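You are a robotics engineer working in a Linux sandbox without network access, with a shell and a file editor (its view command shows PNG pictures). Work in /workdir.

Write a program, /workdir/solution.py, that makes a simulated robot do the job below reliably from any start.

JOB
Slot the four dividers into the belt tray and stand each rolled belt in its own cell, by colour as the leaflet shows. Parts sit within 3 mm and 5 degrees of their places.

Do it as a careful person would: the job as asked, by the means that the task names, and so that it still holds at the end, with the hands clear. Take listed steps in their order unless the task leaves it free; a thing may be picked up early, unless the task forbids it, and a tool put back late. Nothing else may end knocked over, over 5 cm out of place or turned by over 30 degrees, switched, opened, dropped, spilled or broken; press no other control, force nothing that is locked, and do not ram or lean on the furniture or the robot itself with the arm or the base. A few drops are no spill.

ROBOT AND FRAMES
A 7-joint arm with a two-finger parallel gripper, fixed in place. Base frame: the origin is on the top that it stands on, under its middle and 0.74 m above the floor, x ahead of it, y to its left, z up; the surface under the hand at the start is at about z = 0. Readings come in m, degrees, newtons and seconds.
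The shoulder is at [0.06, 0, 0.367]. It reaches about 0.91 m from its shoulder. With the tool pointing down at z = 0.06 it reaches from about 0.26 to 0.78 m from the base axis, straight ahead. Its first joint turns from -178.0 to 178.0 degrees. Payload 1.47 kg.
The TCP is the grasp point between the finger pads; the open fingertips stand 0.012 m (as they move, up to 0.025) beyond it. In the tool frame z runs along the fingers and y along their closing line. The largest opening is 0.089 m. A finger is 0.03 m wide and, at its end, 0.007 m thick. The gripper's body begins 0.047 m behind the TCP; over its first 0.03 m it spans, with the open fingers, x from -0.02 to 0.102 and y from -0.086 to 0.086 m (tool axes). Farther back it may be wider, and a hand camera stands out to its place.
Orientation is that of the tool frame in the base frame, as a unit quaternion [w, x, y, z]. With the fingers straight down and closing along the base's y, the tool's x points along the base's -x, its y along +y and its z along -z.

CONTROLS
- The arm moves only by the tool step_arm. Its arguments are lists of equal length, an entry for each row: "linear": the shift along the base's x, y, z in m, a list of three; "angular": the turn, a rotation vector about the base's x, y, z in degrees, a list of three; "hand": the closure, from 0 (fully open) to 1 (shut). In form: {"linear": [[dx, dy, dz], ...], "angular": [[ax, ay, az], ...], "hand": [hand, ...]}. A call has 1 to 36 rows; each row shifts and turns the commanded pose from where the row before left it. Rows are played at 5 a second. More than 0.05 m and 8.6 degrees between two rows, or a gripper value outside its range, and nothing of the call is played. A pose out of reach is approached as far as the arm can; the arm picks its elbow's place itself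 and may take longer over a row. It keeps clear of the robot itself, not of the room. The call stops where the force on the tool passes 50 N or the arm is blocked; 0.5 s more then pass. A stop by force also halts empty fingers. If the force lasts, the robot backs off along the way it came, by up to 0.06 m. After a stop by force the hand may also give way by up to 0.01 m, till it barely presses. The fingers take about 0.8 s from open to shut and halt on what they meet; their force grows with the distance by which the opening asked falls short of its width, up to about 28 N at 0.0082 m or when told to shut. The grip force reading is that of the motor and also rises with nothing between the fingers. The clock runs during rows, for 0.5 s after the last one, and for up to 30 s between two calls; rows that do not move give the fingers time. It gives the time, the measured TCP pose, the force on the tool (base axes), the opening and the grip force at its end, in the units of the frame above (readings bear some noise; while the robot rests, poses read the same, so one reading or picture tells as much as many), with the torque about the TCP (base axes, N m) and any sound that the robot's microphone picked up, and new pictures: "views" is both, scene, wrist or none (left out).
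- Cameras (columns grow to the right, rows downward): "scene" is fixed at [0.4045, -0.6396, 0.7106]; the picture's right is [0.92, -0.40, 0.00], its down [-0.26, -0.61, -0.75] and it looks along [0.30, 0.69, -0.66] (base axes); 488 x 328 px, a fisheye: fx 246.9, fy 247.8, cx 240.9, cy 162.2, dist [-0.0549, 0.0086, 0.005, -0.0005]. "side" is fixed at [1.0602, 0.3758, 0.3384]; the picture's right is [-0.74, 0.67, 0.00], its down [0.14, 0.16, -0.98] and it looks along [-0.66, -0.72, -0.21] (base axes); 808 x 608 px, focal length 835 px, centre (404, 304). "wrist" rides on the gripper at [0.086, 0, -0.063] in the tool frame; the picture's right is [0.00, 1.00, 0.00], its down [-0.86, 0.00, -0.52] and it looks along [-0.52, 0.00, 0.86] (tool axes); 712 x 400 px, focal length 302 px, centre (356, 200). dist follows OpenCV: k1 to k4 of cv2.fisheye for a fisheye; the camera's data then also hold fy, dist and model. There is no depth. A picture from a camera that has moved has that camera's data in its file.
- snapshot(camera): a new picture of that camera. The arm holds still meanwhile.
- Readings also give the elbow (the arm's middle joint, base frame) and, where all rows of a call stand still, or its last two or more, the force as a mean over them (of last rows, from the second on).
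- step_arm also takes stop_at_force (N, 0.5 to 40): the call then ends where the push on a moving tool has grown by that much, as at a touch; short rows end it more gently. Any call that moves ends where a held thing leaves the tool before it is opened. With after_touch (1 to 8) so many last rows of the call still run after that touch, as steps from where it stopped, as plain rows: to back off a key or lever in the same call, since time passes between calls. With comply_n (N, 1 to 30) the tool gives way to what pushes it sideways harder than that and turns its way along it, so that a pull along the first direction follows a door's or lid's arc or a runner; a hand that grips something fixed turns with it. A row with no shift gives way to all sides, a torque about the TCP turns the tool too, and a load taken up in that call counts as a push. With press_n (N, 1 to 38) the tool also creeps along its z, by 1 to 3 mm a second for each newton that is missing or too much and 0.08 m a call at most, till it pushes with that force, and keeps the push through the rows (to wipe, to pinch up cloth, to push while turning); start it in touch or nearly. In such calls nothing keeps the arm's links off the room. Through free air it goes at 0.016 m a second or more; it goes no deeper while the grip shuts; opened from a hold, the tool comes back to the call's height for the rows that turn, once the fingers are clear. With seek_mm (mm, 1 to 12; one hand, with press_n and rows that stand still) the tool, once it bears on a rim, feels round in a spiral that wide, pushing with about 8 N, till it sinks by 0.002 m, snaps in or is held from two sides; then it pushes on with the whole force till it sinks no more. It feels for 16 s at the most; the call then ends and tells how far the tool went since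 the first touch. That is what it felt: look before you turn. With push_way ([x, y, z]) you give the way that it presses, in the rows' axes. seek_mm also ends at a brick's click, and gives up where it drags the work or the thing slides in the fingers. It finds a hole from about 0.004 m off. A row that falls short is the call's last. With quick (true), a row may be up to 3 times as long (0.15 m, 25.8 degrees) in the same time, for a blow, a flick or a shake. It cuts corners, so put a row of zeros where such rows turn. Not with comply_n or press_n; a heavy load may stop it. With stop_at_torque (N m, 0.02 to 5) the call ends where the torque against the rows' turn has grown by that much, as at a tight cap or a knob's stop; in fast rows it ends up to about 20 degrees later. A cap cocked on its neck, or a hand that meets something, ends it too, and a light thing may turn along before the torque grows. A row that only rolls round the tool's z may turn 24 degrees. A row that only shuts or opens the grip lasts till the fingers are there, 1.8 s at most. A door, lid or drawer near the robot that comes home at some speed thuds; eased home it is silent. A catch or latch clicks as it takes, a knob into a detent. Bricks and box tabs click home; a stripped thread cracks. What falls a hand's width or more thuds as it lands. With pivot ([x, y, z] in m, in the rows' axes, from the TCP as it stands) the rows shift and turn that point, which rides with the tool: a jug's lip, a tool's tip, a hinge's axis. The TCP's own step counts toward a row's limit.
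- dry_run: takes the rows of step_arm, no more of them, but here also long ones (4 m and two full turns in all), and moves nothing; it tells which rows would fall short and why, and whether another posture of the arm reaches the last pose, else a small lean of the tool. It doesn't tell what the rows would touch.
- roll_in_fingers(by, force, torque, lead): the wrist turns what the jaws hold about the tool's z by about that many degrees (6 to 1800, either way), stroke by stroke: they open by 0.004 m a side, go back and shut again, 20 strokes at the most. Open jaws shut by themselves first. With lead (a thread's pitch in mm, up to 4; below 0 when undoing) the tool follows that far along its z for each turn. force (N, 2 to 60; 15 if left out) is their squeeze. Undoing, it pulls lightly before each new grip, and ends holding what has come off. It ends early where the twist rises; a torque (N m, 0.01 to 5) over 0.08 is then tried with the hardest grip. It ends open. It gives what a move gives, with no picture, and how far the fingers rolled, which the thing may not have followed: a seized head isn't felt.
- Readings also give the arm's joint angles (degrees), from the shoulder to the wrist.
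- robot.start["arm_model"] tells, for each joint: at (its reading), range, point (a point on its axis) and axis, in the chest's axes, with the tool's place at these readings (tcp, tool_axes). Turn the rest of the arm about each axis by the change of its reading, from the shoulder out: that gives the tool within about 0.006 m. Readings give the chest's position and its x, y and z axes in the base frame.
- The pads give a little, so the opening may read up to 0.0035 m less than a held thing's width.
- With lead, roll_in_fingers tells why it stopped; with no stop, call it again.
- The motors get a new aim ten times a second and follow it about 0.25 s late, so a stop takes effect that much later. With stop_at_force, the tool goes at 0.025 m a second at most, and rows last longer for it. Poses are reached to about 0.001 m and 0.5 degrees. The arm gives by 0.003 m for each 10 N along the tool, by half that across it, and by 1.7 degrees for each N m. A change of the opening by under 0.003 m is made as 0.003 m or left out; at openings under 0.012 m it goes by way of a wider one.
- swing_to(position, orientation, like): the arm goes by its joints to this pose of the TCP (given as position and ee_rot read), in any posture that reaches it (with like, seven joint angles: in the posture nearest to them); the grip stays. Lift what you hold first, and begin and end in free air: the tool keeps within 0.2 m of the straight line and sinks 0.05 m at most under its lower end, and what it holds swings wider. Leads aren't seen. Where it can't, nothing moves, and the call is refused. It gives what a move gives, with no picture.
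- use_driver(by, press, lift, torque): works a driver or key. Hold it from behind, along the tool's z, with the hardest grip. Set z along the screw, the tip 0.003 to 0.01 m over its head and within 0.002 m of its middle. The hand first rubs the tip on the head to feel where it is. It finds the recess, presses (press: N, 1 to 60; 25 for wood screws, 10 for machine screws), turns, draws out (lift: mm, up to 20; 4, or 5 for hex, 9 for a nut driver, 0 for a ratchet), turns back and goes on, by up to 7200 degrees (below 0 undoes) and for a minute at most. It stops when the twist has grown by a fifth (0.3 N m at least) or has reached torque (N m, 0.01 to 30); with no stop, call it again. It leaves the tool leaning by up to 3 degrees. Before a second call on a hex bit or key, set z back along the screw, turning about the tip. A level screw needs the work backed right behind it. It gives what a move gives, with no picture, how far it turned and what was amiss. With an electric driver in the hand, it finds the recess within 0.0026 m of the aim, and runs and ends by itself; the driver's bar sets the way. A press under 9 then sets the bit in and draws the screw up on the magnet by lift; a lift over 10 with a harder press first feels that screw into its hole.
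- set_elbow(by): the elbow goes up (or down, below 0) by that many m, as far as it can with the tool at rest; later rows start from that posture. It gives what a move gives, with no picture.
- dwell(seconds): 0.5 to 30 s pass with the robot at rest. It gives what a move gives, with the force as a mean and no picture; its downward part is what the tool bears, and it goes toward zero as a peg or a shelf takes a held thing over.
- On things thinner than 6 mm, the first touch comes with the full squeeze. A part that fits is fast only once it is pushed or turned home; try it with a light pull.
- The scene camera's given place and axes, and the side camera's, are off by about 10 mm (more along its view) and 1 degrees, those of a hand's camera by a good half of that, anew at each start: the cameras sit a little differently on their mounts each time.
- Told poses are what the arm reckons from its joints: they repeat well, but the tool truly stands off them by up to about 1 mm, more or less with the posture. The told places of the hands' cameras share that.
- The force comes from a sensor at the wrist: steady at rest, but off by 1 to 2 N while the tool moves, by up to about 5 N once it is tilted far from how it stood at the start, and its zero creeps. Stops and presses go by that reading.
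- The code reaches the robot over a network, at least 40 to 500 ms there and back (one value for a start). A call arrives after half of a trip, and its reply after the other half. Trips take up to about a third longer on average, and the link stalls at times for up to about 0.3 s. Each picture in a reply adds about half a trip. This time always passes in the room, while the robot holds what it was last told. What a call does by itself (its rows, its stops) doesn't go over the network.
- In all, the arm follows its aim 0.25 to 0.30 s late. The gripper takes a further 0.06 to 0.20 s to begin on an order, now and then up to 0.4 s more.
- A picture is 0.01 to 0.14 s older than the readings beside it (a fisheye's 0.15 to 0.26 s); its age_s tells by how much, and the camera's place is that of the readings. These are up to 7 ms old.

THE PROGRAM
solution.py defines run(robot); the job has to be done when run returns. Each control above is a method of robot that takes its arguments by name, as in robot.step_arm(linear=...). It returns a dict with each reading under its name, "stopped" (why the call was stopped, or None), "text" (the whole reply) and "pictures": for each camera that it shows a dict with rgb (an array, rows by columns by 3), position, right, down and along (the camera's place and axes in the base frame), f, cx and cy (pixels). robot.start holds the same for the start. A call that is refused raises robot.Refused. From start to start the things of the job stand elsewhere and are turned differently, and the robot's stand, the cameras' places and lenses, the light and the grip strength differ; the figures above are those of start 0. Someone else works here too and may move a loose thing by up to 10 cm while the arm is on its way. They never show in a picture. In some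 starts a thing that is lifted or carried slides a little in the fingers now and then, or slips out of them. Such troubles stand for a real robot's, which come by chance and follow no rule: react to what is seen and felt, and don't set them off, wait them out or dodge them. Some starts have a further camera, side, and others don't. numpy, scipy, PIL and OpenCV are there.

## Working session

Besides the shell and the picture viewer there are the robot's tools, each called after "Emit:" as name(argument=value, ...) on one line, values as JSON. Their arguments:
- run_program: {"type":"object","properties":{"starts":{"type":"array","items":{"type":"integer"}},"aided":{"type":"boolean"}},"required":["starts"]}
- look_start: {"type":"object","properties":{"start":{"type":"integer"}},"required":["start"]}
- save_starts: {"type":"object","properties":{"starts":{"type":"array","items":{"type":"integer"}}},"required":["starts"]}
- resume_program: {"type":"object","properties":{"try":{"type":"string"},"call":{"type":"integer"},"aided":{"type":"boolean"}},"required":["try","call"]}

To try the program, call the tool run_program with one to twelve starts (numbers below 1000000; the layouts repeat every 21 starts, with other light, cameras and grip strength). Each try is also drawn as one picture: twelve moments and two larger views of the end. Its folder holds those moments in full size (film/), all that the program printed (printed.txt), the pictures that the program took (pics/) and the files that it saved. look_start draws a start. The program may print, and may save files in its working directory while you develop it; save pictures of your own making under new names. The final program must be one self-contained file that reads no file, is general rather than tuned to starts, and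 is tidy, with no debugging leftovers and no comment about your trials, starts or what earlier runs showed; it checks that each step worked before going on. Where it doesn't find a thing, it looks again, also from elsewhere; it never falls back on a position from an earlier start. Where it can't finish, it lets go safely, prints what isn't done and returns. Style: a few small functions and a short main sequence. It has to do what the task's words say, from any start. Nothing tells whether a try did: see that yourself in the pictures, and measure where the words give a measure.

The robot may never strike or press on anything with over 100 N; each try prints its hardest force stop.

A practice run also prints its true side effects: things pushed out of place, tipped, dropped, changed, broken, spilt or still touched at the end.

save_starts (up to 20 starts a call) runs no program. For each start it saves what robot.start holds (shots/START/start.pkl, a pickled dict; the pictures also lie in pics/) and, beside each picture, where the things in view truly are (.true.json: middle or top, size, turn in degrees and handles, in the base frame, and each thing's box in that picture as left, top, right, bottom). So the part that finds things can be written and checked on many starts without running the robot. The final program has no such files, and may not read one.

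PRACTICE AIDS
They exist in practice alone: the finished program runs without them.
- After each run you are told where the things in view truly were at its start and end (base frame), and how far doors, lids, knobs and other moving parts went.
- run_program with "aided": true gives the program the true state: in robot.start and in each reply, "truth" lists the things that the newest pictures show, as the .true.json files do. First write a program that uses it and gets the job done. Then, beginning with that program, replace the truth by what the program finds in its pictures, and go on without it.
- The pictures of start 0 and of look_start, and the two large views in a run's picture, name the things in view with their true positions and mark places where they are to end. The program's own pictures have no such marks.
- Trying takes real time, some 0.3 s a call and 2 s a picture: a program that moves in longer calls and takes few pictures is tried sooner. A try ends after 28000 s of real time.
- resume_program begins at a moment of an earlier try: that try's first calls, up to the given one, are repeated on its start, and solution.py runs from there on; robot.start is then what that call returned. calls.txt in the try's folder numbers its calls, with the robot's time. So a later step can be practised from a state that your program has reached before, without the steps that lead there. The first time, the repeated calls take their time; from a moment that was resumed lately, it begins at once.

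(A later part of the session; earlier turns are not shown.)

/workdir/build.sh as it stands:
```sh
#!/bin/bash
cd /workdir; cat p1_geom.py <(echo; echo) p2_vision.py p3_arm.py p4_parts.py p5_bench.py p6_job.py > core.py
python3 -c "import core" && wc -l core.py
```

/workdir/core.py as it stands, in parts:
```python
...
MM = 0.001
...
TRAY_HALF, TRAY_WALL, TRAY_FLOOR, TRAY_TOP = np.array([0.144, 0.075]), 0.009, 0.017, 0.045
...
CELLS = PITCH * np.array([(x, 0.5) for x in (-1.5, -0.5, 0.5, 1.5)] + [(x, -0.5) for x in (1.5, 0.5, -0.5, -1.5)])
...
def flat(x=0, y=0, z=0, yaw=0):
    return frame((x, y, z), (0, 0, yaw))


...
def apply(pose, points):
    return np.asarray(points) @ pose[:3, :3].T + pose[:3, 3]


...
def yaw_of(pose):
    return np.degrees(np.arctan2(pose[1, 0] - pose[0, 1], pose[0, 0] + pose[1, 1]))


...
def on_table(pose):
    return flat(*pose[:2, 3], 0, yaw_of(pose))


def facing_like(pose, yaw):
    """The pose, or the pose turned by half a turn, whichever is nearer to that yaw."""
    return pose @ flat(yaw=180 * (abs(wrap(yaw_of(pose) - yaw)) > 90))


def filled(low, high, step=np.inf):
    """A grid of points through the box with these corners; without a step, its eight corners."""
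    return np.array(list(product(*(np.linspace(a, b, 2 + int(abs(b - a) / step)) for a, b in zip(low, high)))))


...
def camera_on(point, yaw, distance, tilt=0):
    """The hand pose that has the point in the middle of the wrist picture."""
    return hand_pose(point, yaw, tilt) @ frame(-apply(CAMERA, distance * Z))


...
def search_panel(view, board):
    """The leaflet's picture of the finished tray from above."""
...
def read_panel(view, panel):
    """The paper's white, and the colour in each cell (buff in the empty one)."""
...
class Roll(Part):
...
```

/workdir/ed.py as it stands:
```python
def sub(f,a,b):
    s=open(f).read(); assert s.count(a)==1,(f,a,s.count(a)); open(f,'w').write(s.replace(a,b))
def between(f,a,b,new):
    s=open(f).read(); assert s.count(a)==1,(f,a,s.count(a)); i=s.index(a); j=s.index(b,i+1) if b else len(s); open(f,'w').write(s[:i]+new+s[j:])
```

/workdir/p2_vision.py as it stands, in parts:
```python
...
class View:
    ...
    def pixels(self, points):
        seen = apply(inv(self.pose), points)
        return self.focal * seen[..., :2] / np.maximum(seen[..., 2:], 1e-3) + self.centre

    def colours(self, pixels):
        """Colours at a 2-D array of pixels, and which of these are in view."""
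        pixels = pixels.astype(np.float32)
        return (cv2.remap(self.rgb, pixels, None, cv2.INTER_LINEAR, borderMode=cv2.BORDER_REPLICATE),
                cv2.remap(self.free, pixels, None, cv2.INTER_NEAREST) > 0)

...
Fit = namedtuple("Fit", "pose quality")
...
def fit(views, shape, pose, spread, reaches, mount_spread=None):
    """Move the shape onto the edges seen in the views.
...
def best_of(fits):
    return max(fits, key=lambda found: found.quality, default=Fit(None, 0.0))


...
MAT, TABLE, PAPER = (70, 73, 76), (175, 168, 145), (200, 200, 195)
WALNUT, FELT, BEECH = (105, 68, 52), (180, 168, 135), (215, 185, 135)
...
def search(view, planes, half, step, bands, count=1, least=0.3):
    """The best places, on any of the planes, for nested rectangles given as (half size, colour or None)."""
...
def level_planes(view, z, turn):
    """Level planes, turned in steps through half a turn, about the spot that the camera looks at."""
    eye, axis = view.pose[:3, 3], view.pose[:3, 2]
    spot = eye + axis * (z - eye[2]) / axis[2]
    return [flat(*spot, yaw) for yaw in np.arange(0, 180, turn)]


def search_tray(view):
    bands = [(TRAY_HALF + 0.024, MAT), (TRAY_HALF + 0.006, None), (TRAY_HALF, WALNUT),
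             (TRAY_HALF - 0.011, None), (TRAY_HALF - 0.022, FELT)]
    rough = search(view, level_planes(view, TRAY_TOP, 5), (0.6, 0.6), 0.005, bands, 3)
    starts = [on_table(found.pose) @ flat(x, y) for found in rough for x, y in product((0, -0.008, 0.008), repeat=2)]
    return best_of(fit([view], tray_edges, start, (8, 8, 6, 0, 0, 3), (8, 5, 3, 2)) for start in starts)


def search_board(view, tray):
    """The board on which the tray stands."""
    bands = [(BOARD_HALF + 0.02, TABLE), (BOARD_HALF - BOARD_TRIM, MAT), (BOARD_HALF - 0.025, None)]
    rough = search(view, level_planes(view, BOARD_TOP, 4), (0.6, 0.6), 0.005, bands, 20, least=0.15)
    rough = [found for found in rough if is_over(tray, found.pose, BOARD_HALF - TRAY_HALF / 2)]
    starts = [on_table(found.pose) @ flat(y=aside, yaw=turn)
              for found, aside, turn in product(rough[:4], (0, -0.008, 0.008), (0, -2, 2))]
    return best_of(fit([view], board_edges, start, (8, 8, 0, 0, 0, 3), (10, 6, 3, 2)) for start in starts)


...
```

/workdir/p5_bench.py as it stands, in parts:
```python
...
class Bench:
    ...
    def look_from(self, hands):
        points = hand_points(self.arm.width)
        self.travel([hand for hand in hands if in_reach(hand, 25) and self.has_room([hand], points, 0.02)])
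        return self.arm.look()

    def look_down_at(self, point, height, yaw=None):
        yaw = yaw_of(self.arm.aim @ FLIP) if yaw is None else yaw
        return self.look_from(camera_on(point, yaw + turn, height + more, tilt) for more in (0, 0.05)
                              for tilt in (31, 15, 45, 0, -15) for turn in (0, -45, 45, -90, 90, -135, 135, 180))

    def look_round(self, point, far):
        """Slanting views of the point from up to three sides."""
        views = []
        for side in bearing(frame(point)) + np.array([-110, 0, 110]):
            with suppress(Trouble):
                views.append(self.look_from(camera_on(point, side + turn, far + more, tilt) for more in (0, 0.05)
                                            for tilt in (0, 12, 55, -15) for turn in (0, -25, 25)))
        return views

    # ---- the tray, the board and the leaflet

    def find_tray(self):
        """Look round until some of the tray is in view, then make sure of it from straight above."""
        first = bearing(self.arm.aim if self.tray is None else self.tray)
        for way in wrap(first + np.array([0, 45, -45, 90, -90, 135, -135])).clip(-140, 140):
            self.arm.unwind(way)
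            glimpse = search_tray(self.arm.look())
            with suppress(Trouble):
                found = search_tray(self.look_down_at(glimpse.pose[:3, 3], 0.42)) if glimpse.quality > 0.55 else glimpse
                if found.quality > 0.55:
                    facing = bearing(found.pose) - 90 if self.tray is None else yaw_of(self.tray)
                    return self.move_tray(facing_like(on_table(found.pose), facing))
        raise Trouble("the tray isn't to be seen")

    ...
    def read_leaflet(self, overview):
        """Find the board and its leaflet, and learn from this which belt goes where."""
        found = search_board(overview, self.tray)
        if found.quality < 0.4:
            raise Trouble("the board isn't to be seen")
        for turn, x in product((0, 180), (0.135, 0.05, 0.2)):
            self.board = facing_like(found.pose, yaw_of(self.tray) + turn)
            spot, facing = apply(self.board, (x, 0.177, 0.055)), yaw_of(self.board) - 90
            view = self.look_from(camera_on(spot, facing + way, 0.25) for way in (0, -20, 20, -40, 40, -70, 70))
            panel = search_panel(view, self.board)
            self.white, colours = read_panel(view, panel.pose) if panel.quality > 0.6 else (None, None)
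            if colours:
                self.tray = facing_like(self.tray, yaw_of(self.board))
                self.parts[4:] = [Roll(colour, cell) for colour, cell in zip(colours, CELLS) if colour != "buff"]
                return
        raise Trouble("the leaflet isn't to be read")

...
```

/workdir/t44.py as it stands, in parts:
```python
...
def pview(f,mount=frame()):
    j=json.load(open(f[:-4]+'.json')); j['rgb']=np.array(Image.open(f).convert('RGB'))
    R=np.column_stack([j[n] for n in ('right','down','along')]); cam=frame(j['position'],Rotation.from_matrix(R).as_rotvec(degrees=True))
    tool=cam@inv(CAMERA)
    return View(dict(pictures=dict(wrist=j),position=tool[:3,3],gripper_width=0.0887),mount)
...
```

```bash
cd /workdir && python3 - <<'EOF'
from ed import *
between('p2_vision.py','def search_tray(view):','def search_board(','''def search_tray(view):
    """The tray; one that is partly out of view counts for less."""
    def weighed(found):
        top = apply(found.pose, filled((*-TRAY_HALF, TRAY_TOP), (*TRAY_HALF, TRAY_TOP), 0.02))
        return Fit(found.pose, found.quality * np.sqrt(view.colours(view.pixels(top))[1].mean()))

    bands = [(TRAY_HALF + 0.024, MAT), (TRAY_HALF + 0.006, None), (TRAY_HALF, WALNUT),
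             (TRAY_HALF - 0.011, None), (TRAY_HALF - 0.022, FELT)]
    rough = search(view, level_planes(view, TRAY_TOP, 5), (0.6, 0.6), 0.005, bands, 3)
    starts = [on_table(found.pose) @ flat(x, y) for found in rough for x, y in product((0, -0.008, 0.008), repeat=2)]
    return best_of(weighed(fit([view], tray_edges, start, (8, 8, 6, 0, 0, 3), (8, 5, 3, 2))) for start in starts)


''')
sub('p5_bench.py',"if glimpse.quality > 0.55 else glimpse","if glimpse.quality > 0.35 else glimpse")
EOF
./build.sh; sed -n '/^def filled/,/^def hand_pose/p;/^class View/,/^def told_pose/p' core.py
cat > t65.py <<'EOF'
from t44 import *
TRUE=[(420,-290,180),(290,370,-90),(502,92,-135),(290,420,-90),(290,320,-90)]
TT=[(flat(x*MM,y*MM,0,a)@flat(0,-0.035))[:2,3] for x,y,a in TRUE]
runs=sorted(os.path.basename(d) for d in glob.glob('runs/02[3467]_start*'))[int(sys.argv[1])::2]
for run in runs:
    fs=sorted(glob.glob(f'runs/{run}/pics/*_wrist.png'))[1:]
    row=[]
    for f in fs[:3 if run.startswith('027') else 2]:
        b=search_tray(pview(f))
        true=b.pose is not None and min(np.hypot(*(b.pose[:2,3]-t)) for t in TT)<0.025
        row.append('%s%.2f'%('T' if true else 'f',b.quality))
    print(run[-3:],' '.join(row),flush=True)
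EOF
export OMP_NUM_THREADS=1; python3 t65.py 0 > o0.txt & python3 t65.py 1 > o1.txt; wait; sort o0.txt o1.txt | paste - - - -
```

```text
1528 core.py
def filled(low, high, step=np.inf):
    """A grid of points through the box with these corners; without a step, its eight corners."""
    return np.array(list(product(*(np.linspace(a, b, 2 + int(abs(b - a) / step)) for a, b in zip(low, high)))))


# A top face, a rectangle grown by a radius, with all that lies under it.
Block = namedtuple("Block", "pose half radius")
FLIP = frame(turn=(180, 0, 0))
CAMERA = frame((0.086, 0, -0.064), (0, -31.1, 0)) @ flat(yaw=90)
ROBOT_STAND = [Block(flat(0, 0.038, 0.10), (0.135, 0.173), 0.003), Block(flat(z=0.35), (0.06, 0), 0.088)]


def hand_pose(point, yaw, tilt=0):
class View:
    """A wrist picture; mount is the camera's true pose in its told one."""

    def __init__(self, reply, mount):
        picture = reply["pictures"]["wrist"]
        self.rgb = np.asarray(picture["rgb"], np.float32)
        self.focal, self.centre = picture["f"], np.array([picture["cx"], picture["cy"]]) - 0.5
        axes = Rotation.from_matrix(np.column_stack([picture[name] for name in ("right", "down", "along")]))
        self.tool = frame(reply["position"], axes.as_rotvec(degrees=True)) @ inv(frame(turn=turn_of(CAMERA)))
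        self.told, self.width = self.tool @ CAMERA, reply["gripper_width"]
        self.remount(mount)

    def remount(self, mount):
        self.pose, self.free = self.told @ mount, np.ones(self.rgb.shape[:2], np.uint8)
        self.free = self.without(apply(self.tool, filled(*box)) for box in finger_boxes(self.width)).free

    def from_hand(self):
        """The same view in the tool's frame."""
        view = copy(self)
        view.pose = inv(self.tool) @ self.pose
        return view

    def without(self, bodies):
        """The same view without what lies behind these convex bodies, each given by points."""
        view = copy(self)
        view.free = self.free.copy()
        for points in bodies:
            if apply(inv(self.pose), points)[:, 2].min() > 0.005:
                hull = cv2.convexHull(self.pixels(points).round().astype(np.int32))
                cv2.fillConvexPoly(view.free, hull, 0)
                cv2.polylines(view.free, [hull], True, 0, 7)
        return view

    def pixels(self, points):
        seen = apply(inv(self.pose), points)
        return self.focal * seen[..., :2] / np.maximum(seen[..., 2:], 1e-3) + self.centre

    def colours(self, pixels):
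        """Colours at a 2-D array of pixels, and which of these are in view."""
        pixels = pixels.astype(np.float32)
        return (cv2.remap(self.rgb, pixels, None, cv2.INTER_LINEAR, borderMode=cv2.BORDER_REPLICATE),
                cv2.remap(self.free, pixels, None, cv2.INTER_NEAREST) > 0)

    def plan(self, plane, half, step):
        """The picture laid onto the plane's x and y: colours, which are in view, and their places."""
        xs, ys = (np.arange(-round(h / step), round(h / step) + 1) * step for h in half)
        places = np.stack(np.broadcast_arrays(xs[None], ys[:, None], 0.0), -1).astype(np.float32)
        return *self.colours(self.pixels(apply(plane, places))), places


def told_pose(reply):Traceback (most recent call last):
  File "/workdir/t65.py", line 9, in <module>
    b=search_tray(pview(f))
  File "/workdir/core.py", line 529, in search_tray
    return best_of(weighed(fit([view], tray_edges, start, (8, 8, 6, 0, 0, 3), (8, 5, 3, 2))) for start in starts)
  File "/workdir/core.py", line 441, in best_of
    return max(fits, key=lambda found: found.quality, default=Fit(None, 0.0))
  File "/workdir/core.py", line 529, in <genexpr>
    return best_of(weighed(fit([view], tray_edges, start, (8, 8, 6, 0, 0, 3), (8, 5, 3, 2))) for start in starts)
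                   ~~~~~~~^^^^^^^^^^^^^^^^^^^^^^^^^^^^^^^^^^^^^^^^^^^^^^^^^^^^^^^^^^^^^^^^^^
  File "/workdir/core.py", line 523, in weighed
    return Fit(found.pose, found.quality * np.sqrt(view.colours(view.pixels(top))[1].mean()))
                                                   ~~~~~~~~~~~~^^^^^^^^^^^^^^^^^^
  File "/workdir/core.py", line 211, in colours
    return (cv2.remap(self.rgb, pixels, None, cv2.INTER_LINEAR, borderMode=cv2.BORDER_REPLICATE),
            ~~~~~~~~~^^^^^^^^^^^^^^^^^^^^^^^^^^^^^^^^^^^^^^^^^^^^^^^^^^^^^^^^^^^^^^^^^^^^^^^^^^^
cv2.error: OpenCV(4.12.0) /io/opencv/modules/imgproc/src/imgwarp.cpp:1821: error: (-215:Assertion failed) ((map1.type() == CV_32FC2 || map1.type() == CV_16SC2) && map2.empty()) || (map1.type() == CV_32FC1 && map2.type() == CV_32FC1) in function 'remap'

Traceback (most recent call last):
  File "/workdir/t65.py", line 9, in <module>
    b=search_tray(pview(f))
  File "/workdir/core.py", line 529, in search_tray
    return best_of(weighed(fit([view], tray_edges, start, (8, 8, 6, 0, 0, 3), (8, 5, 3, 2))) for start in starts)
  File "/workdir/core.py", line 441, in best_of
    return max(fits, key=lambda found: found.quality, default=Fit(None, 0.0))
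  File "/workdir/core.py", line 529, in <genexpr>
    return best_of(weighed(fit([view], tray_edges, start, (8, 8, 6, 0, 0, 3), (8, 5, 3, 2))) for start in starts)
                   ~~~~~~~^^^^^^^^^^^^^^^^^^^^^^^^^^^^^^^^^^^^^^^^^^^^^^^^^^^^^^^^^^^^^^^^^^
  File "/workdir/core.py", line 523, in weighed
    return Fit(found.pose, found.quality * np.sqrt(view.colours(view.pixels(top))[1].mean()))
                                                   ~~~~~~~~~~~~^^^^^^^^^^^^^^^^^^
  File "/workdir/core.py", line 211, in colours
    return (cv2.remap(self.rgb, pixels, None, cv2.INTER_LINEAR, borderMode=cv2.BORDER_REPLICATE),
            ~~~~~~~~~^^^^^^^^^^^^^^^^^^^^^^^^^^^^^^^^^^^^^^^^^^^^^^^^^^^^^^^^^^^^^^^^^^^^^^^^^^^
cv2.error: OpenCV(4.12.0) /io/opencv/modules/imgproc/src/imgwarp.cpp:1821: error: (-215:Assertion failed) ((map1.type() == CV_32FC2 || map1.type() == CV_16SC2) && map2.empty()) || (map1.type() == CV_32FC1 && map2.type() == CV_32FC1) in function 'remap'
```

```bash
cd /workdir && python3 - <<'EOF'
from ed import *
sub('p2_vision.py',"view.colours(view.pixels(top))[1].mean()","view.colours(view.pixels(top)[None])[1].mean()")
EOF
./build.sh; export OMP_NUM_THREADS=1; python3 t65.py 0 > o0.txt & python3 t65.py 1 > o1.txt; wait; sort o0.txt o1.txt | paste - - - -
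```

```text
1528 core.py
504 T0.87 T0.95	505 T0.45 T0.85	506 T0.82 T0.90	507 T0.85 T0.94
508 T0.92 T0.92	509 T0.67 T0.93	510 T0.86 T0.91	511 T0.69 T0.94
512 T0.67 T0.89	513 T0.87 T0.94	514 T0.82 T0.91	515 T0.76 T0.95
516 T0.86 T0.93	517 T0.77 T0.84	518 T0.86 T0.92	519 T0.73 T0.94
520 T0.63 T0.92	521 T0.64 T0.92	522 T0.85 T0.90	523 T0.79 T0.92
524 T0.79 T0.90	525 T0.49 T0.88	526 T0.68 T0.93	527 T0.89 T0.95
609 T0.94 T0.96	610 T0.90 T0.95	611 T0.46 T0.89	612 T0.72 T0.94
613 T0.80 T0.91	614 T0.83 T0.89	615 T0.68 T0.95	616 T0.58 T0.91
617 T0.92 T0.92	618 T0.91 T0.92	619 T0.79 T0.93	620 T0.85 T0.92
642 T0.80 T0.88 T0.92	643 T0.92 T0.95 T0.93	644 T0.91 T0.94 T0.93	645 T0.84 T0.90 T0.90
646 T0.62 T0.89 T0.91	647 T0.91 T0.93 T0.91	648 T0.72 T0.91 T0.92	649 T0.84 T0.93 T0.94
650 T0.91 T0.92 T0.93	651 f0.25 f0.11 T0.91	652 T0.90 T0.94 T0.94	653 T0.92 T0.94 T0.94
```

```bash
cd /workdir && python3 - <<'EOF'
from ed import *
sub('p5_bench.py','''            with suppress(Trouble):
                found = search_tray(self.look_down_at(glimpse.pose[:3, 3], 0.42)) if glimpse.quality > 0.35 else glimpse
                if found.quality > 0.55:''','''            if glimpse.quality < 0.35:
                continue
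            with suppress(Trouble):
                found = search_tray(self.look_down_at(glimpse.pose[:3, 3], 0.42))
                if found.quality > 0.55:''')
sub('p5_bench.py','''            view = self.look_from(camera_on(spot, facing + way, 0.25) for way in (0, -20, 20, -40, 40, -70, 70))
            panel = search_panel(view, self.board)
            self.white, colours = read_panel(view, panel.pose) if panel.quality > 0.6 else (None, None)
            if colours:
                self.tray = facing_like(self.tray, yaw_of(self.board))
                self.parts[4:] = [Roll(colour, cell) for colour, cell in zip(colours, CELLS) if colour != "buff"]
                return
''','''            with suppress(Trouble):
                view = self.look_from(camera_on(spot, facing + way, 0.25) for way in (0, -20, 20, -40, 40, -70, 70))
                panel = search_panel(view, self.board)
                self.white, colours = read_panel(view, panel.pose) if panel.quality > 0.6 else (None, None)
                if colours:
                    self.tray = facing_like(self.tray, yaw_of(self.board))
                    self.parts[4:] = [Roll(colour, cell) for colour, cell in zip(colours, CELLS) if colour != "buff"]
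                    return
''')
EOF
./build.sh; awk 'length>120' core.py; cp core.py core_028.py; cp core.py solution.py; cat judge.py; cat judge3.py | head -20
```

```text
1531 core.py
import numpy as np
# start: tray(x,y,yaw); long, 3 shorts, purple brown red yellow blue green white  (x,y,yaw in mm/deg), typed from run 023's report
D={504:"419 -255 180|420 -256 180|489 -255 90|420 -255 -90|351 -256 -90|523 -288 117|455 -288 118|386 -289 119|316 -289 121|522 -219 116|453 -219 117|385 -219 119",
505:"255 370 -90|255 370 -90|255 439 0|255 371 0|255 302 0|288 474 -151|287 405 -150|288 336 -154|288 267 -151|219 473 -151|219 404 -151|219 336 -151",
506:"420 -255 180|420 -255 180|489 -256 90|421 -255 -90|351 -255 -90|524 -288 119|454 -288 118|386 -287 117|317 -288 117|524 -220 118|455 -219 117|387 -219 118",
507:"478 117 -135|478 117 -135|526 166 135|478 117 135|429 67 -45|573 166 166|526 117 165|477 68 166|429 20 163|526 215 165|477 167 164|427 118 162",
508:"255 420 -90|255 420 -90|256 489 0|255 421 0|255 351 0|288 524 -151|287 455 -153|288 385 -154|288 317 -152|218 523 -151|220 455 -152|218 386 -151",
509:"255 420 -90|255 420 -90|255 489 0|255 420 180|255 351 0|287 523 -151|289 454 -150|289 386 -150|287 316 -153|218 524 -153|219 455 -151|218 385 -151",
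510:"255 371 -90|256 371 -90|256 440 0|256 371 0|256 302 0|288 475 -151|288 406 -151|288 337 -151|289 269 -150|219 474 -150|219 406 -154|219 337 -153",
511:"255 320 -90|255 320 -90|255 389 0|255 320 0|255 250 0|287 423 -149|287 355 -151|287 286 -150|287 217 -152|217 423 -148|218 354 -153|219 286 -150",
512:"255 420 -90|255 420 -90|255 489 0|255 420 0|255 351 0|288 524 -151|288 455 -151|288 386 -154|288 317 -151|219 524 -152|220 455 -151|218 386 -152",
513:"478 117 -135|478 117 -135|527 165 135|478 117 135|429 68 -45|576 167 164|527 118 164|477 70 164|428 21 164|525 216 163|476 168 161|427 119 164",
514:"255 420 -90|255 420 -90|256 490 0|255 420 0|256 352 0|288 524 -151|288 454 -151|288 385 -152|289 317 -152|219 523 -151|218 455 -151|219 386 -151",
515:"420 -255 180|420 -256 180|489 -256 90|421 -256 -90|351 -256 -90|524 -288 120|455 -288 119|386 -288 120|317 -289 119|523 -219 120|454 -219 116|386 -219 117"}
R=lambda a:np.array([[np.cos(np.radians(a)),-np.sin(np.radians(a))],[np.sin(np.radians(a)),np.cos(np.radians(a))]])
seats=[(0,0,0),(-69,0,90),(0,0,90),(69,0,90)]+[(x,34.5,-61) for x in(-103.5,-34.5,34.5,103.5)]+[(x,-34.5,-61) for x in(-103.5,-34.5,34.5)]
def judge(D):
  allo=[]
  for s,t in D.items():
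    v=[np.array(p.split(),float) for p in t.split('|')]; T=v[0]; dd=[];do=[];db=[];da=[]
    for i,(p,seat) in enumerate(zip(v[1:],seats)):
        q=R(-T[2])@(p[:2]-T[:2])-seat[:2]; a=p[2]-T[2]-seat[2]
        if i<4: dd.append(np.hypot(*q)); da.append(abs((a+90)%180-90))
        else: o=q-R(p[2]-T[2])@(2.3,-0.7); allo.append(o); db.append(np.hypot(*q)); do.append(np.hypot(*o)); da.append(abs((a+180)%360-180))
    print(s,'div %.1f mm  roll axis %.1f mm  roll box-centre %.1f mm  turn %.0f'%(max(dd),max(do),max(db),max(da)))
  print('mean axis offset',np.mean(allo,0).round(2),'sd',np.std(allo,0).round(2))
judge(D)
import io,contextlib
with contextlib.redirect_stdout(io.StringIO()): from judge import judge
D={609:"421 -255 180|421 -255 180|490 -255 90|421 -256 -90|352 -255 -90|525 -288 119|457 -289 120|387 -288 118|318 -288 119|524 -220 119|455 -219 115|386 -219 119",
610:"255 370 -90|255 370 -90|255 439 0|255 370 0|255 301 0|288 473 -150|288 404 -151|288 336 -150|288 267 -151|218 474 -151|219 405 -150|219 336 -151",
611:"420 -255 180|420 -255 180|490 -255 90|421 -255 -90|351 -255 -90|524 -288 120|455 -289 120|386 -288 119|317 -289 119|524 -219 120|454 -219 117|386 -220 118",
612:"477 117 -135|477 117 -135|527 166 135|477 117 135|428 68 -45|575 166 163|525 117 166|477 69 165|429 20 164|525 215 165|476 166 163|427 118 163",
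613:"256 420 -90|256 420 -90|255 489 0|256 420 0|256 351 0|289 524 -150|289 455 -153|288 385 -154|290 316 -150|220 523 -153|220 454 -148|219 385 -153",
614:"255 420 -90|255 420 -90|255 489 0|255 420 0|256 351 0|289 523 -153|290 454 -153|290 386 -149|290 317 -153|220 523 -150|220 455 -151|221 385 -150",
615:"255 370 -90|255 370 -90|255 440 0|255 371 0|255 302 0|289 474 -151|288 405 -151|289 336 -151|289 268 -151|219 474 -151|220 406 -149|218 336 -154",
616:"255 320 -90|256 320 -90|256 389 0|256 320 0|256 251 0|289 423 -150|288 355 -151|288 286 -151|288 217 -153|219 424 -151|220 355 -152|220 285 -152",
617:"255 420 -90|255 420 -90|255 489 0|255 420 0|255 351 0|288 523 -154|289 455 -151|287 386 -153|288 318 -148|220 523 -150|219 455 -149|219 386 -151",
618:"477 117 -135|477 117 -135|527 165 135|478 117 135|428 68 -45|574 166 164|525 117 164|476 69 164|428 19 163|525 214 164|477 165 163|428 117 163",
619:"255 420 -90|255 420 -90|255 489 0|256 420 0|255 351 0|288 523 -151|288 455 -151|288 386 -151|288 317 -151|219 524 -151|220 455 -152|218 385 -151",
620:"421 -255 180|421 -255 180|490 -255 90|421 -255 -90|352 -256 90|524 -288 119|455 -288 119|387 -288 118|318 -287 119|524 -219 119|454 -219 117|387 -218 117"}
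judge(D)
```

Emit:
run_program(starts=[646,654,655,656,657,658,659,660,661,662,663,664])

```text
start 646: the program ran to its end; ended at 521 s after 328 calls; force stops 0; side effects: none; picture: runs/028_start646/film.png
truly, at the start (base frame, m): long divider middle [0.395, 0.42, 0.025], turned -90.0 degrees; short divider middle [0.345, 0.61, 0.025], turned 0.0 degrees; short divider middle [0.345, 0.66, 0.025], turned 0.0 degrees; short divider middle [0.345, 0.71, 0.025], turned 0.0 degrees; purple belt roll middle [0.288, 0.215, 0.029], turned -150.0 degrees; brown belt roll middle [0.151, 0.713, 0.029], turned 69.0 degrees; red belt roll middle [0.378, 0.22, 0.029], turned -156.0 degrees; yellow belt roll middle [0.198, 0.181, 0.029], turned -173.0 degrees; blue belt roll middle [0.203, 0.619, 0.029], turned -138.0 degrees; green belt roll middle [0.255, 0.103, 0.029], turned -10.0 degrees; white belt roll middle [0.378, 0.135, 0.029], turned -168.0 degrees; leaflet middle [0.537, 0.371, 0.133], turned -91.0 degrees
truly, at the end (base frame, m): long divider middle [0.255, 0.42, 0.031], turned -90.0 degrees; short divider middle [0.256, 0.489, 0.031], turned 0.0 degrees; short divider middle [0.255, 0.42, 0.031], turned 0.0 degrees; short divider middle [0.255, 0.351, 0.031], turned 0.0 degrees; purple belt roll middle [0.289, 0.523, 0.035], turned -149.0 degrees; brown belt roll middle [0.289, 0.455, 0.035], turned -150.0 degrees; red belt roll middle [0.288, 0.385, 0.035], turned -150.0 degrees; yellow belt roll middle [0.288, 0.316, 0.035], turned -151.0 degrees; blue belt roll middle [0.219, 0.523, 0.035], turned -150.0 degrees; green belt roll middle [0.219, 0.455, 0.035], turned -154.0 degrees; white belt roll middle [0.22,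 0.386, 0.035], turned -151.0 degrees; belt tray middle [0.255, 0.42, 0.028], turned -90.0 degrees; belt board middle [0.29, 0.42, 0.01], turned -90.0 degrees; leaflet middle [0.537, 0.371, 0.133], turned -91.0 degrees

start 654: the program ran to its end; ended at 586 s after 364 calls; force stops 0; side effects: none; picture: runs/028_start654/film.png
truly, at the start (base frame, m): long divider middle [0.576, 0.018, 0.025], turned -135.0 degrees; short divider middle [0.675, 0.188, 0.025], turned -45.0 degrees; short divider middle [0.711, 0.223, 0.025], turned -45.0 degrees; short divider middle [0.746, 0.258, 0.025], turned -45.0 degrees; purple belt roll middle [0.356, -0.052, 0.029], turned 165.0 degrees; brown belt roll middle [0.601, 0.409, 0.026], turned -124.0 degrees; red belt roll middle [0.423, -0.112, 0.029], turned 159.0 degrees; yellow belt roll middle [0.268, -0.012, 0.029], turned 142.0 degrees; blue belt roll middle [0.581, 0.295, 0.029], turned 177.0 degrees; green belt roll middle [0.295, -0.112, 0.029], turned -175.0 degrees; white belt roll middle [0.366, -0.208, 0.029], turned -92.0 degrees; leaflet middle [0.675, -0.081, 0.133], turned -135.0 degrees; belt tray middle [0.477, 0.117, 0.028], turned -135.0 degrees; belt board middle [0.502, 0.092, 0.01], turned -135.0 degrees
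truly, at the end (base frame, m): long divider middle [0.477, 0.117, 0.031], turned -135.0 degrees; short divider middle [0.527, 0.166, 0.031], turned 135.0 degrees; short divider middle [0.478, 0.117, 0.031], turned 135.0 degrees; short divider middle [0.429, 0.068, 0.031], turned -45.0 degrees; purple belt roll middle [0.574, 0.167, 0.035], turned 165.0 degrees; brown belt roll middle [0.525, 0.118, 0.035], turned 166.0 degrees; red belt roll middle [0.476, 0.07, 0.035], turned 166.0 degrees; yellow belt roll middle [0.427, 0.021, 0.035], turned 166.0 degrees; blue belt roll middle [0.525, 0.216, 0.035], turned 163.0 degrees; green belt roll middle [0.475, 0.167, 0.035], turned 161.0 degrees; white belt roll middle [0.427, 0.118, 0.035], turned 165.0 degrees; belt tray middle [0.477, 0.117, 0.028], turned -135.0 degrees; belt board middle [0.502, 0.092, 0.01], turned -135.0 degrees; leaflet middle [0.675, -0.081, 0.133], turned -135.0 degrees
Going on, as the green belt has moved.
Going on, as the blue belt isn't in its place yet.

start 655: the program ran to its end; ended at 644 s after 383 calls; force stops 0; side effects: none; picture: runs/028_start655/film.png
truly, at the start (base frame, m): long divider middle [0.395, 0.42, 0.025], turned -90.0 degrees; short divider middle [0.345, 0.61, 0.025], turned 0.0 degrees; short divider middle [0.345, 0.66, 0.025], turned 0.0 degrees; short divider middle [0.345, 0.71, 0.025], turned 0.0 degrees; purple belt roll middle [0.306, 0.216, 0.029], turned 132.0 degrees; brown belt roll middle [0.2, 0.729, 0.029], turned -179.0 degrees; red belt roll middle [0.39, 0.237, 0.029], turned 97.0 degrees; yellow belt roll middle [0.198, 0.181, 0.029], turned -173.0 degrees; blue belt roll middle [0.136, 0.616, 0.026], turned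 28.0 degrees; green belt roll middle [0.288, 0.129, 0.029], turned -130.0 degrees; white belt roll middle [0.378, 0.135, 0.029], turned -168.0 degrees; belt tray middle [0.255, 0.42, 0.028], turned -90.0 degrees; belt board middle [0.29, 0.42, 0.01], turned -90.0 degrees
truly, at the end (base frame, m): long divider middle [0.255, 0.42, 0.031], turned -90.0 degrees; short divider middle [0.255, 0.489, 0.031], turned 0.0 degrees; short divider middle [0.255, 0.42, 0.031], turned 0.0 degrees; short divider middle [0.256, 0.351, 0.031], turned 0.0 degrees; purple belt roll middle [0.287, 0.524, 0.035], turned -150.0 degrees; brown belt roll middle [0.288, 0.455, 0.035], turned -153.0 degrees; red belt roll middle [0.287, 0.386, 0.035], turned -154.0 degrees; yellow belt roll middle [0.288, 0.317, 0.035], turned -153.0 degrees; blue belt roll middle [0.219, 0.523, 0.035], turned -152.0 degrees; green belt roll middle [0.22, 0.454, 0.035], turned -150.0 degrees; white belt roll middle [0.219, 0.385, 0.035], turned -150.0 degrees; belt tray middle [0.255, 0.42, 0.028], turned -90.0 degrees; belt board middle [0.29, 0.42, 0.01], turned -90.0 degrees; leaflet middle [0.543, 0.416, 0.133], turned -92.0 degrees
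Going on, as the middle short divider slipped out.
Going on, as the brown belt isn't in its place yet.

start 656: the program ran to its end; ended at 1929 s after 849 calls; force stops 0; side effects: none; picture: runs/028_start656/film.png
truly, at the start (base frame, m): long divider middle [0.395, 0.42, 0.025], turned -90.0 degrees; short divider middle [0.345, 0.61, 0.025], turned 0.0 degrees; short divider middle [0.345, 0.66, 0.025], turned 0.0 degrees; short divider middle [0.345, 0.71, 0.025], turned 0.0 degrees; purple belt roll middle [0.282, 0.2, 0.029], turned 32.0 degrees; brown belt roll middle [0.196, 0.713, 0.029], turned -22.0 degrees; red belt roll middle [0.396, 0.211, 0.029], turned 92.0 degrees; yellow belt roll middle [0.198, 0.181, 0.029], turned -173.0 degrees; blue belt roll middle [0.154, 0.628, 0.029], turned 98.0 degrees; green belt roll middle [0.275, 0.114, 0.029], turned 52.0 degrees; white belt roll middle [0.368, 0.11, 0.029], turned -104.0 degrees; belt tray middle [0.255, 0.42, 0.028], turned -90.0 degrees; belt board middle [0.29, 0.42, 0.01], turned -90.0 degrees
truly, at the end (base frame, m): long divider middle [0.26, 0.426, 0.031], turned -92.0 degrees; short divider middle [0.262, 0.495, 0.031], turned -1.0 degrees; short divider middle [0.26, 0.426, 0.031], turned 179.0 degrees; short divider middle [0.258, 0.357, 0.031], turned -1.0 degrees; purple belt roll middle [0.296, 0.529, 0.035], turned -152.0 degrees; brown belt roll middle [0.294, 0.46, 0.035], turned -152.0 degrees; red belt roll middle [0.292, 0.391, 0.035], turned -153.0 degrees; yellow belt roll middle [0.29, 0.321, 0.035], turned -155.0 degrees; blue belt roll middle [0.227, 0.53, 0.035], turned -153.0 degrees; green belt roll middle [0.226, 0.461, 0.035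], turned -152.0 degrees; white belt roll middle [0.224, 0.393, 0.035], turned -154.0 degrees; belt tray middle [0.26, 0.426, 0.028], turned -92.0 degrees; belt board middle [0.29, 0.42, 0.01], turned -90.0 degrees; leaflet middle [0.539, 0.414, 0.133], turned -89.0 degrees
Going on, as the middle short divider slipped out.
Going on, as the brown belt has moved.
Going on, as the yellow belt isn't in its place yet.
Going on, as the white belt slipped out.
Going on, as the fingers missed the white belt.
Going on, as the fingers missed the white belt.
Going on, as the white belt isn't in its place yet.
Going on, as the blue belt slipped out.
Going on, as the fingers missed the blue belt.
Going on, as the fingers missed the blue belt.
Going on, as the fingers missed the blue belt.
Going on, as the hand can't get there.
Going on, as the hand can't get there.
Going on, as the hand can't get there.
Going on, as the hand can't get there.
Going on, as the hand can't get there.
Going on, as the blue belt isn't in its place yet.
Going on, as the blue belt slipped out.
Going on, as the blue belt isn't in its place yet.
Going on, as the blue belt isn't in its place yet.
Going on, as the blue belt slipped out.

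start 657: the program ran to its end; ended at 574 s after 312 calls; force stops 0; side effects: none; picture: runs/028_start657/film.png
truly, at the start (base frame, m): long divider middle [0.395, 0.37, 0.025], turned -90.0 degrees; short divider middle [0.345, 0.56, 0.025], turned 0.0 degrees; short divider middle [0.345, 0.61, 0.025], turned 0.0 degrees; short divider middle [0.345, 0.66, 0.025], turned 0.0 degrees; purple belt roll middle [0.288, 0.165, 0.029], turned -150.0 degrees; brown belt roll middle [0.208, 0.654, 0.029], turned -125.0 degrees; red belt roll middle [0.379, 0.151, 0.029], turned 11.0 degrees; yellow belt roll middle [0.198, 0.131, 0.029], turned -173.0 degrees; blue belt roll middle [0.203, 0.569, 0.029], turned -138.0 degrees; green belt roll middle [0.288, 0.079, 0.029], turned -130.0 degrees; white belt roll middle [0.378, 0.059, 0.029], turned 89.0 degrees; leaflet middle [0.535, 0.37, 0.133], turned -90.0 degrees
truly, at the end (base frame, m): long divider middle [0.255, 0.37, 0.031], turned -90.0 degrees; short divider middle [0.255, 0.439, 0.031], turned 0.0 degrees; short divider middle [0.255, 0.371, 0.031], turned 0.0 degrees; short divider middle [0.255, 0.302, 0.031], turned 0.0 degrees; purple belt roll middle [0.288, 0.473, 0.035], turned -151.0 degrees; brown belt roll middle [0.288, 0.405, 0.035], turned -150.0 degrees; red belt roll middle [0.288, 0.336, 0.035], turned -151.0 degrees; yellow belt roll middle [0.288, 0.268, 0.035], turned -151.0 degrees; blue belt roll middle [0.219, 0.474, 0.035], turned -151.0 degrees; green belt roll middle [0.218, 0.405, 0.035], turned -154.0 degrees; white belt roll middle [0.218, 0.335, 0.035], turned -153.0 degrees; belt tray middle [0.255, 0.37, 0.028], turned -90.0 degrees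; belt board middle [0.29, 0.37, 0.01], turned -90.0 degrees; leaflet middle [0.535, 0.37, 0.133], turned -90.0 degrees

start 658: the program ran to its end; ended at 552 s after 353 calls; force stops 0; side effects: none; picture: runs/028_start658/film.png
truly, at the start (base frame, m): long divider middle [0.395, 0.32, 0.025], turned -90.0 degrees; short divider middle [0.345, 0.51, 0.025], turned 0.0 degrees; short divider middle [0.345, 0.56, 0.025], turned 0.0 degrees; short divider middle [0.345, 0.61, 0.025], turned 0.0 degrees; purple belt roll middle [0.288, 0.115, 0.029], turned -150.0 degrees; brown belt roll middle [0.184, 0.623, 0.029], turned 148.0 degrees; red belt roll middle [0.378, 0.12, 0.029], turned -156.0 degrees; yellow belt roll middle [0.198, 0.081, 0.029], turned -173.0 degrees; blue belt roll middle [0.169, 0.516, 0.029], turned 31.0 degrees; green belt roll middle [0.277, 0.03, 0.029], turned -76.0 degrees; white belt roll middle [0.378, 0.035, 0.029], turned -167.0 degrees; leaflet middle [0.535, 0.32, 0.133], turned -90.0 degrees; belt board middle [0.29, 0.32, 0.01], turned -90.0 degrees; belt tray middle [0.255, 0.32, 0.028], turned -90.0 degrees
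truly, at the end (base frame, m): long divider middle [0.255, 0.32, 0.031], turned -90.0 degrees; short divider middle [0.255, 0.389, 0.031], turned 0.0 degrees; short divider middle [0.255, 0.32, 0.031], turned 0.0 degrees; short divider middle [0.254, 0.251, 0.031], turned 0.0 degrees; purple belt roll middle [0.287, 0.424, 0.035], turned -151.0 degrees; brown belt roll middle [0.287, 0.354, 0.035], turned -151.0 degrees; red belt roll middle [0.288, 0.286, 0.035], turned -152.0 degrees; yellow belt roll middle [0.287, 0.216, 0.035], turned -153.0 degrees; blue belt roll middle [0.218, 0.423, 0.035], turned -151.0 degrees; green belt roll middle [0.218, 0.355, 0.035], turned -151.0 degrees; white belt roll middle [0.219, 0.285, 0.035], turned -152.0 degrees; belt tray middle [0.255, 0.32, 0.028], turned -90.0 degrees; belt board middle [0.29, 0.32, 0.01], turned -90.0 degrees; leaflet middle [0.535, 0.32, 0.133], turned -90.0 degrees
Going on, as the yellow belt isn't in its place yet.

start 659: the program ran to its end; ended at 746 s after 424 calls; force stops 0; side effects: none; picture: runs/028_start659/film.png
truly, at the start (base frame, m): long divider middle [0.395, 0.42, 0.025], turned -90.0 degrees; short divider middle [0.345, 0.61, 0.025], turned 0.0 degrees; short divider middle [0.345, 0.66, 0.025], turned 0.0 degrees; short divider middle [0.345, 0.71, 0.025], turned 0.0 degrees; purple belt roll middle [0.288, 0.215, 0.029], turned -150.0 degrees; brown belt roll middle [0.147, 0.68, 0.029], turned -93.0 degrees; red belt roll middle [0.389, 0.208, 0.029], turned -122.0 degrees; yellow belt roll middle [0.198, 0.181, 0.029], turned -173.0 degrees; blue belt roll middle [0.135, 0.607, 0.026], turned 19.0 degrees; green belt roll middle [0.225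, 0.101, 0.029], turned -72.0 degrees; white belt roll middle [0.306, 0.135, 0.029], turned -20.0 degrees; belt tray middle [0.255, 0.42, 0.028], turned -90.0 degrees; belt board middle [0.29, 0.42, 0.01], turned -90.0 degrees; leaflet middle [0.535, 0.42, 0.133], turned -90.0 degrees
truly, at the end (base frame, m): long divider middle [0.255, 0.42, 0.031], turned -90.0 degrees; short divider middle [0.255, 0.49, 0.031], turned 0.0 degrees; short divider middle [0.255, 0.421, 0.031], turned 0.0 degrees; short divider middle [0.254, 0.351, 0.031], turned 0.0 degrees; purple belt roll middle [0.288, 0.523, 0.035], turned -151.0 degrees; brown belt roll middle [0.288, 0.455, 0.035], turned -151.0 degrees; red belt roll middle [0.287, 0.386, 0.035], turned -153.0 degrees; yellow belt roll middle [0.287, 0.316, 0.035], turned -151.0 degrees; blue belt roll middle [0.219, 0.525, 0.035], turned -150.0 degrees; green belt roll middle [0.219, 0.456, 0.035], turned -151.0 degrees; white belt roll middle [0.219, 0.386, 0.035], turned -151.0 degrees; belt tray middle [0.255, 0.42, 0.028], turned -90.0 degrees; belt board middle [0.29, 0.42, 0.01], turned -90.0 degrees; leaflet middle [0.535, 0.42, 0.133], turned -90.0 degrees
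Going on, as the long divider slipped out.
Going on, as the red belt isn't in its place yet.
Going on, as the yellow belt has moved.
Going on, as the white belt slipped out.

start 660: the program ran to its end; ended at 660 s after 343 calls; force stops 0; side effects: none; picture: runs/028_start660/film.png
truly, at the start (base frame, m): long divider middle [0.576, 0.018, 0.025], turned -135.0 degrees; short divider middle [0.675, 0.188, 0.025], turned -45.0 degrees; short divider middle [0.711, 0.223, 0.025], turned -45.0 degrees; short divider middle [0.746, 0.258, 0.025], turned -45.0 degrees; purple belt roll middle [0.357, -0.03, 0.029], turned 29.0 degrees; brown belt roll middle [0.638, 0.371, 0.029], turned 6.0 degrees; red belt roll middle [0.423, -0.112, 0.029], turned 159.0 degrees; yellow belt roll middle [0.268, -0.012, 0.029], turned 142.0 degrees; blue belt roll middle [0.581, 0.295, 0.029], turned 177.0 degrees; green belt roll middle [0.234, -0.09, 0.029], turned -64.0 degrees; white belt roll middle [0.363, -0.171, 0.029], turned 148.0 degrees; leaflet middle [0.675, -0.081, 0.133], turned -135.0 degrees; belt board middle [0.502, 0.092, 0.01], turned -135.0 degrees; belt tray middle [0.477, 0.117, 0.028], turned -135.0 degrees
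truly, at the end (base frame, m): long divider middle [0.478, 0.117, 0.031], turned -135.0 degrees; short divider middle [0.527, 0.166, 0.031], turned 135.0 degrees; short divider middle [0.478, 0.117, 0.031], turned 135.0 degrees; short divider middle [0.429, 0.069, 0.031], turned -45.0 degrees; purple belt roll middle [0.573, 0.167, 0.035], turned 164.0 degrees; brown belt roll middle [0.525, 0.118, 0.035], turned 164.0 degrees; red belt roll middle [0.476, 0.069, 0.035], turned 164.0 degrees; yellow belt roll middle [0.429, 0.021, 0.035], turned 166.0 degrees; blue belt roll middle [0.525, 0.216, 0.035], turned 164.0 degrees; green belt roll middle [0.475, 0.167, 0.035], turned 164.0 degrees; white belt roll middle [0.427, 0.118, 0.035], turned 164.0 degrees; belt tray middle [0.478, 0.117, 0.028], turned -135.0 degrees; belt board middle [0.502, 0.092, 0.01], turned -135.0 degrees; leaflet middle [0.675, -0.081, 0.133], turned -135.0 degrees
Going on, as the fingers missed the brown belt.

start 661: the program ran to its end; ended at 758 s after 375 calls; force stops 0; side effects: none; picture: runs/028_start661/film.png
truly, at the start (base frame, m): long divider middle [0.395, 0.42, 0.025], turned -90.0 degrees; short divider middle [0.345, 0.61, 0.025], turned 0.0 degrees; short divider middle [0.345, 0.66, 0.025], turned 0.0 degrees; short divider middle [0.345, 0.71, 0.025], turned 0.0 degrees; purple belt roll middle [0.288, 0.215, 0.029], turned -150.0 degrees; brown belt roll middle [0.208, 0.704, 0.029], turned -125.0 degrees; red belt roll middle [0.378, 0.22, 0.029], turned -156.0 degrees; yellow belt roll middle [0.198, 0.181, 0.029], turned -173.0 degrees; blue belt roll middle [0.18, 0.623, 0.029], turned 156.0 degrees; green belt roll middle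 [0.302, 0.122, 0.029], turned -158.0 degrees; white belt roll middle [0.389, 0.115, 0.029], turned -113.0 degrees; leaflet middle [0.543, 0.376, 0.133], turned -89.0 degrees; belt board middle [0.29, 0.42, 0.01], turned -90.0 degrees; belt tray middle [0.255, 0.42, 0.028], turned -90.0 degrees
truly, at the end (base frame, m): long divider middle [0.255, 0.42, 0.031], turned -90.0 degrees; short divider middle [0.255, 0.49, 0.031], turned 0.0 degrees; short divider middle [0.255, 0.421, 0.031], turned 0.0 degrees; short divider middle [0.255, 0.352, 0.031], turned 0.0 degrees; purple belt roll middle [0.288, 0.524, 0.035], turned -151.0 degrees; brown belt roll middle [0.287, 0.455, 0.035], turned -151.0 degrees; red belt roll middle [0.288, 0.385, 0.035], turned -151.0 degrees; yellow belt roll middle [0.288, 0.318, 0.035], turned -154.0 degrees; blue belt roll middle [0.219, 0.523, 0.035], turned -151.0 degrees; green belt roll middle [0.22, 0.455, 0.035], turned -150.0 degrees; white belt roll middle [0.22, 0.386, 0.035], turned -152.0 degrees; belt tray middle [0.255, 0.42, 0.028], turned -90.0 degrees; belt board middle [0.29, 0.42, 0.01], turned -90.0 degrees; leaflet middle [0.543, 0.376, 0.133], turned -89.0 degrees
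Going on, as the yellow belt slipped out.

start 662: the program ran to its end; ended at 816 s after 476 calls; force stops 0; side effects: none; picture: runs/028_start662/film.png
truly, at the start (base frame, m): long divider middle [0.42, -0.395, 0.025], turned 180.0 degrees; short divider middle [0.61, -0.345, 0.025], turned -90.0 degrees; short divider middle [0.66, -0.345, 0.025], turned -90.0 degrees; short divider middle [0.71, -0.345, 0.025], turned -90.0 degrees; purple belt roll middle [0.215, -0.288, 0.029], turned 120.0 degrees; brown belt roll middle [0.733, -0.208, 0.029], turned -66.0 degrees; red belt roll middle [0.22, -0.378, 0.029], turned 114.0 degrees; yellow belt roll middle [0.181, -0.198, 0.029], turned 97.0 degrees; blue belt roll middle [0.619, -0.203, 0.029], turned 132.0 degrees; green belt roll middle [0.129, -0.288, 0.029], turned 140.0 degrees; white belt roll middle [0.114, -0.403, 0.029], turned 123.0 degrees; leaflet middle [0.42, -0.535, 0.133], turned 180.0 degrees; belt tray middle [0.42, -0.255, 0.028], turned 180.0 degrees; belt board middle [0.42, -0.29, 0.01], turned 180.0 degrees
truly, at the end (base frame, m): long divider middle [0.42, -0.256, 0.031], turned 180.0 degrees; short divider middle [0.489, -0.257, 0.031], turned 90.0 degrees; short divider middle [0.42, -0.256, 0.031], turned 90.0 degrees; short divider middle [0.351, -0.256, 0.031], turned -91.0 degrees; purple belt roll middle [0.523, -0.289, 0.035], turned 119.0 degrees; brown belt roll middle [0.454, -0.288, 0.035], turned 119.0 degrees; red belt roll middle [0.385, -0.287, 0.035], turned 119.0 degrees; yellow belt roll middle [0.316, -0.288, 0.035], turned 118.0 degrees; blue belt roll middle [0.523, -0.219, 0.035], turned 119.0 degrees; green belt roll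 middle [0.455, -0.219, 0.035], turned 116.0 degrees; white belt roll middle [0.385, -0.219, 0.035], turned 116.0 degrees; belt tray middle [0.42, -0.256, 0.028], turned 180.0 degrees; belt board middle [0.42, -0.29, 0.01], turned 180.0 degrees; leaflet middle [0.42, -0.535, 0.133], turned 180.0 degrees
Going on, as the middle short divider doesn't go in.
Going on, as the white belt isn't in its place yet.
Going on, as the fingers didn't get round the white belt.
Going on, as the fingers didn't get round the white belt.
Going on, as the fingers didn't get round the white belt.
Going on, as the fingers didn't get round the white belt.
Going on, as the fingers didn't get round the white belt.
Going on, as the blue belt has moved.
Going on, as the white belt slipped out.

start 663: the program ran to its end; ended at 545 s after 345 calls; force stops 0; side effects: none; picture: runs/028_start663/film.png
truly, at the start (base frame, m): long divider middle [0.42, -0.395, 0.025], turned 180.0 degrees; short divider middle [0.61, -0.345, 0.025], turned -90.0 degrees; short divider middle [0.66, -0.345, 0.025], turned -90.0 degrees; short divider middle [0.71, -0.345, 0.025], turned -90.0 degrees; purple belt roll middle [0.215, -0.288, 0.029], turned 120.0 degrees; brown belt roll middle [0.707, -0.131, 0.025], turned -21.0 degrees; red belt roll middle [0.213, -0.37, 0.029], turned 171.0 degrees; yellow belt roll middle [0.181, -0.198, 0.029], turned 97.0 degrees; blue belt roll middle [0.652, -0.22, 0.029], turned 18.0 degrees; green belt roll middle [0.114, -0.274, 0.029], turned -112.0 degrees; white belt roll middle [0.135, -0.378, 0.029], turned 102.0 degrees; belt tray middle [0.42, -0.255, 0.028], turned 180.0 degrees; belt board middle [0.42, -0.29, 0.01],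 turned 180.0 degrees; leaflet middle [0.42, -0.535, 0.133], turned 180.0 degrees
truly, at the end (base frame, m): long divider middle [0.42, -0.256, 0.031], turned -180.0 degrees; short divider middle [0.489, -0.256, 0.031], turned 90.0 degrees; short divider middle [0.42, -0.256, 0.031], turned -90.0 degrees; short divider middle [0.351, -0.255, 0.031], turned -90.0 degrees; purple belt roll middle [0.524, -0.288, 0.035], turned 120.0 degrees; brown belt roll middle [0.453, -0.288, 0.035], turned 120.0 degrees; red belt roll middle [0.385, -0.289, 0.035], turned 120.0 degrees; yellow belt roll middle [0.316, -0.289, 0.035], turned 118.0 degrees; blue belt roll middle [0.523, -0.219, 0.035], turned 120.0 degrees; green belt roll middle [0.454, -0.22, 0.035], turned 120.0 degrees; white belt roll middle [0.386, -0.22, 0.035], turned 120.0 degrees; belt tray middle [0.42, -0.255, 0.028], turned -180.0 degrees; belt board middle [0.42, -0.29, 0.01], turned 180.0 degrees; leaflet middle [0.42, -0.535, 0.133], turned 180.0 degrees
Going on, as the fingers missed the yellow belt.

start 664: the program ran to its end; ended at 595 s after 349 calls; force stops 0; side effects: none; picture: runs/028_start664/film.png
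truly, at the start (base frame, m): long divider middle [0.395, 0.42, 0.025], turned -90.0 degrees; short divider middle [0.345, 0.61, 0.025], turned 0.0 degrees; short divider middle [0.345, 0.66, 0.025], turned 0.0 degrees; short divider middle [0.345, 0.71, 0.025], turned 0.0 degrees; purple belt roll middle [0.273, 0.23, 0.029], turned -8.0 degrees; brown belt roll middle [0.163, 0.726, 0.029], turned -113.0 degrees; red belt roll middle [0.379, 0.231, 0.029], turned 41.0 degrees; yellow belt roll middle [0.198, 0.181, 0.029], turned -173.0 degrees; blue belt roll middle [0.174, 0.616, 0.029], turned 61.0 degrees; green belt roll middle [0.228, 0.105, 0.029], turned -70.0 degrees; white belt roll middle [0.324, 0.103, 0.029], turned 27.0 degrees; belt tray middle [0.255, 0.42, 0.028], turned -90.0 degrees; belt board middle [0.29, 0.42, 0.01], turned -90.0 degrees
truly, at the end (base frame, m): long divider middle [0.255, 0.42, 0.031], turned -90.0 degrees; short divider middle [0.254, 0.489, 0.031], turned 0.0 degrees; short divider middle [0.254, 0.42, 0.031], turned 0.0 degrees; short divider middle [0.255, 0.352, 0.031], turned 0.0 degrees; purple belt roll middle [0.288, 0.524, 0.035], turned -151.0 degrees; brown belt roll middle [0.288, 0.455, 0.035], turned -151.0 degrees; red belt roll middle [0.288, 0.386, 0.035], turned -151.0 degrees; yellow belt roll middle [0.288, 0.317, 0.035], turned -154.0 degrees; blue belt roll middle [0.218, 0.524, 0.035], turned -151.0 degrees; green belt roll middle [0.219, 0.455, 0.035], turned -153.0 degrees; white belt roll middle [0.219, 0.386, 0.035], turned -150.0 degrees; belt tray middle [0.255, 0.42, 0.028], turned -90.0 degrees; belt board middle [0.29, 0.42, 0.01], turned -90.0 degrees; leaflet middle [0.535, 0.42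, 0.133], turned -90.0 degrees
Going on, as the green belt isn't in its place yet.
```

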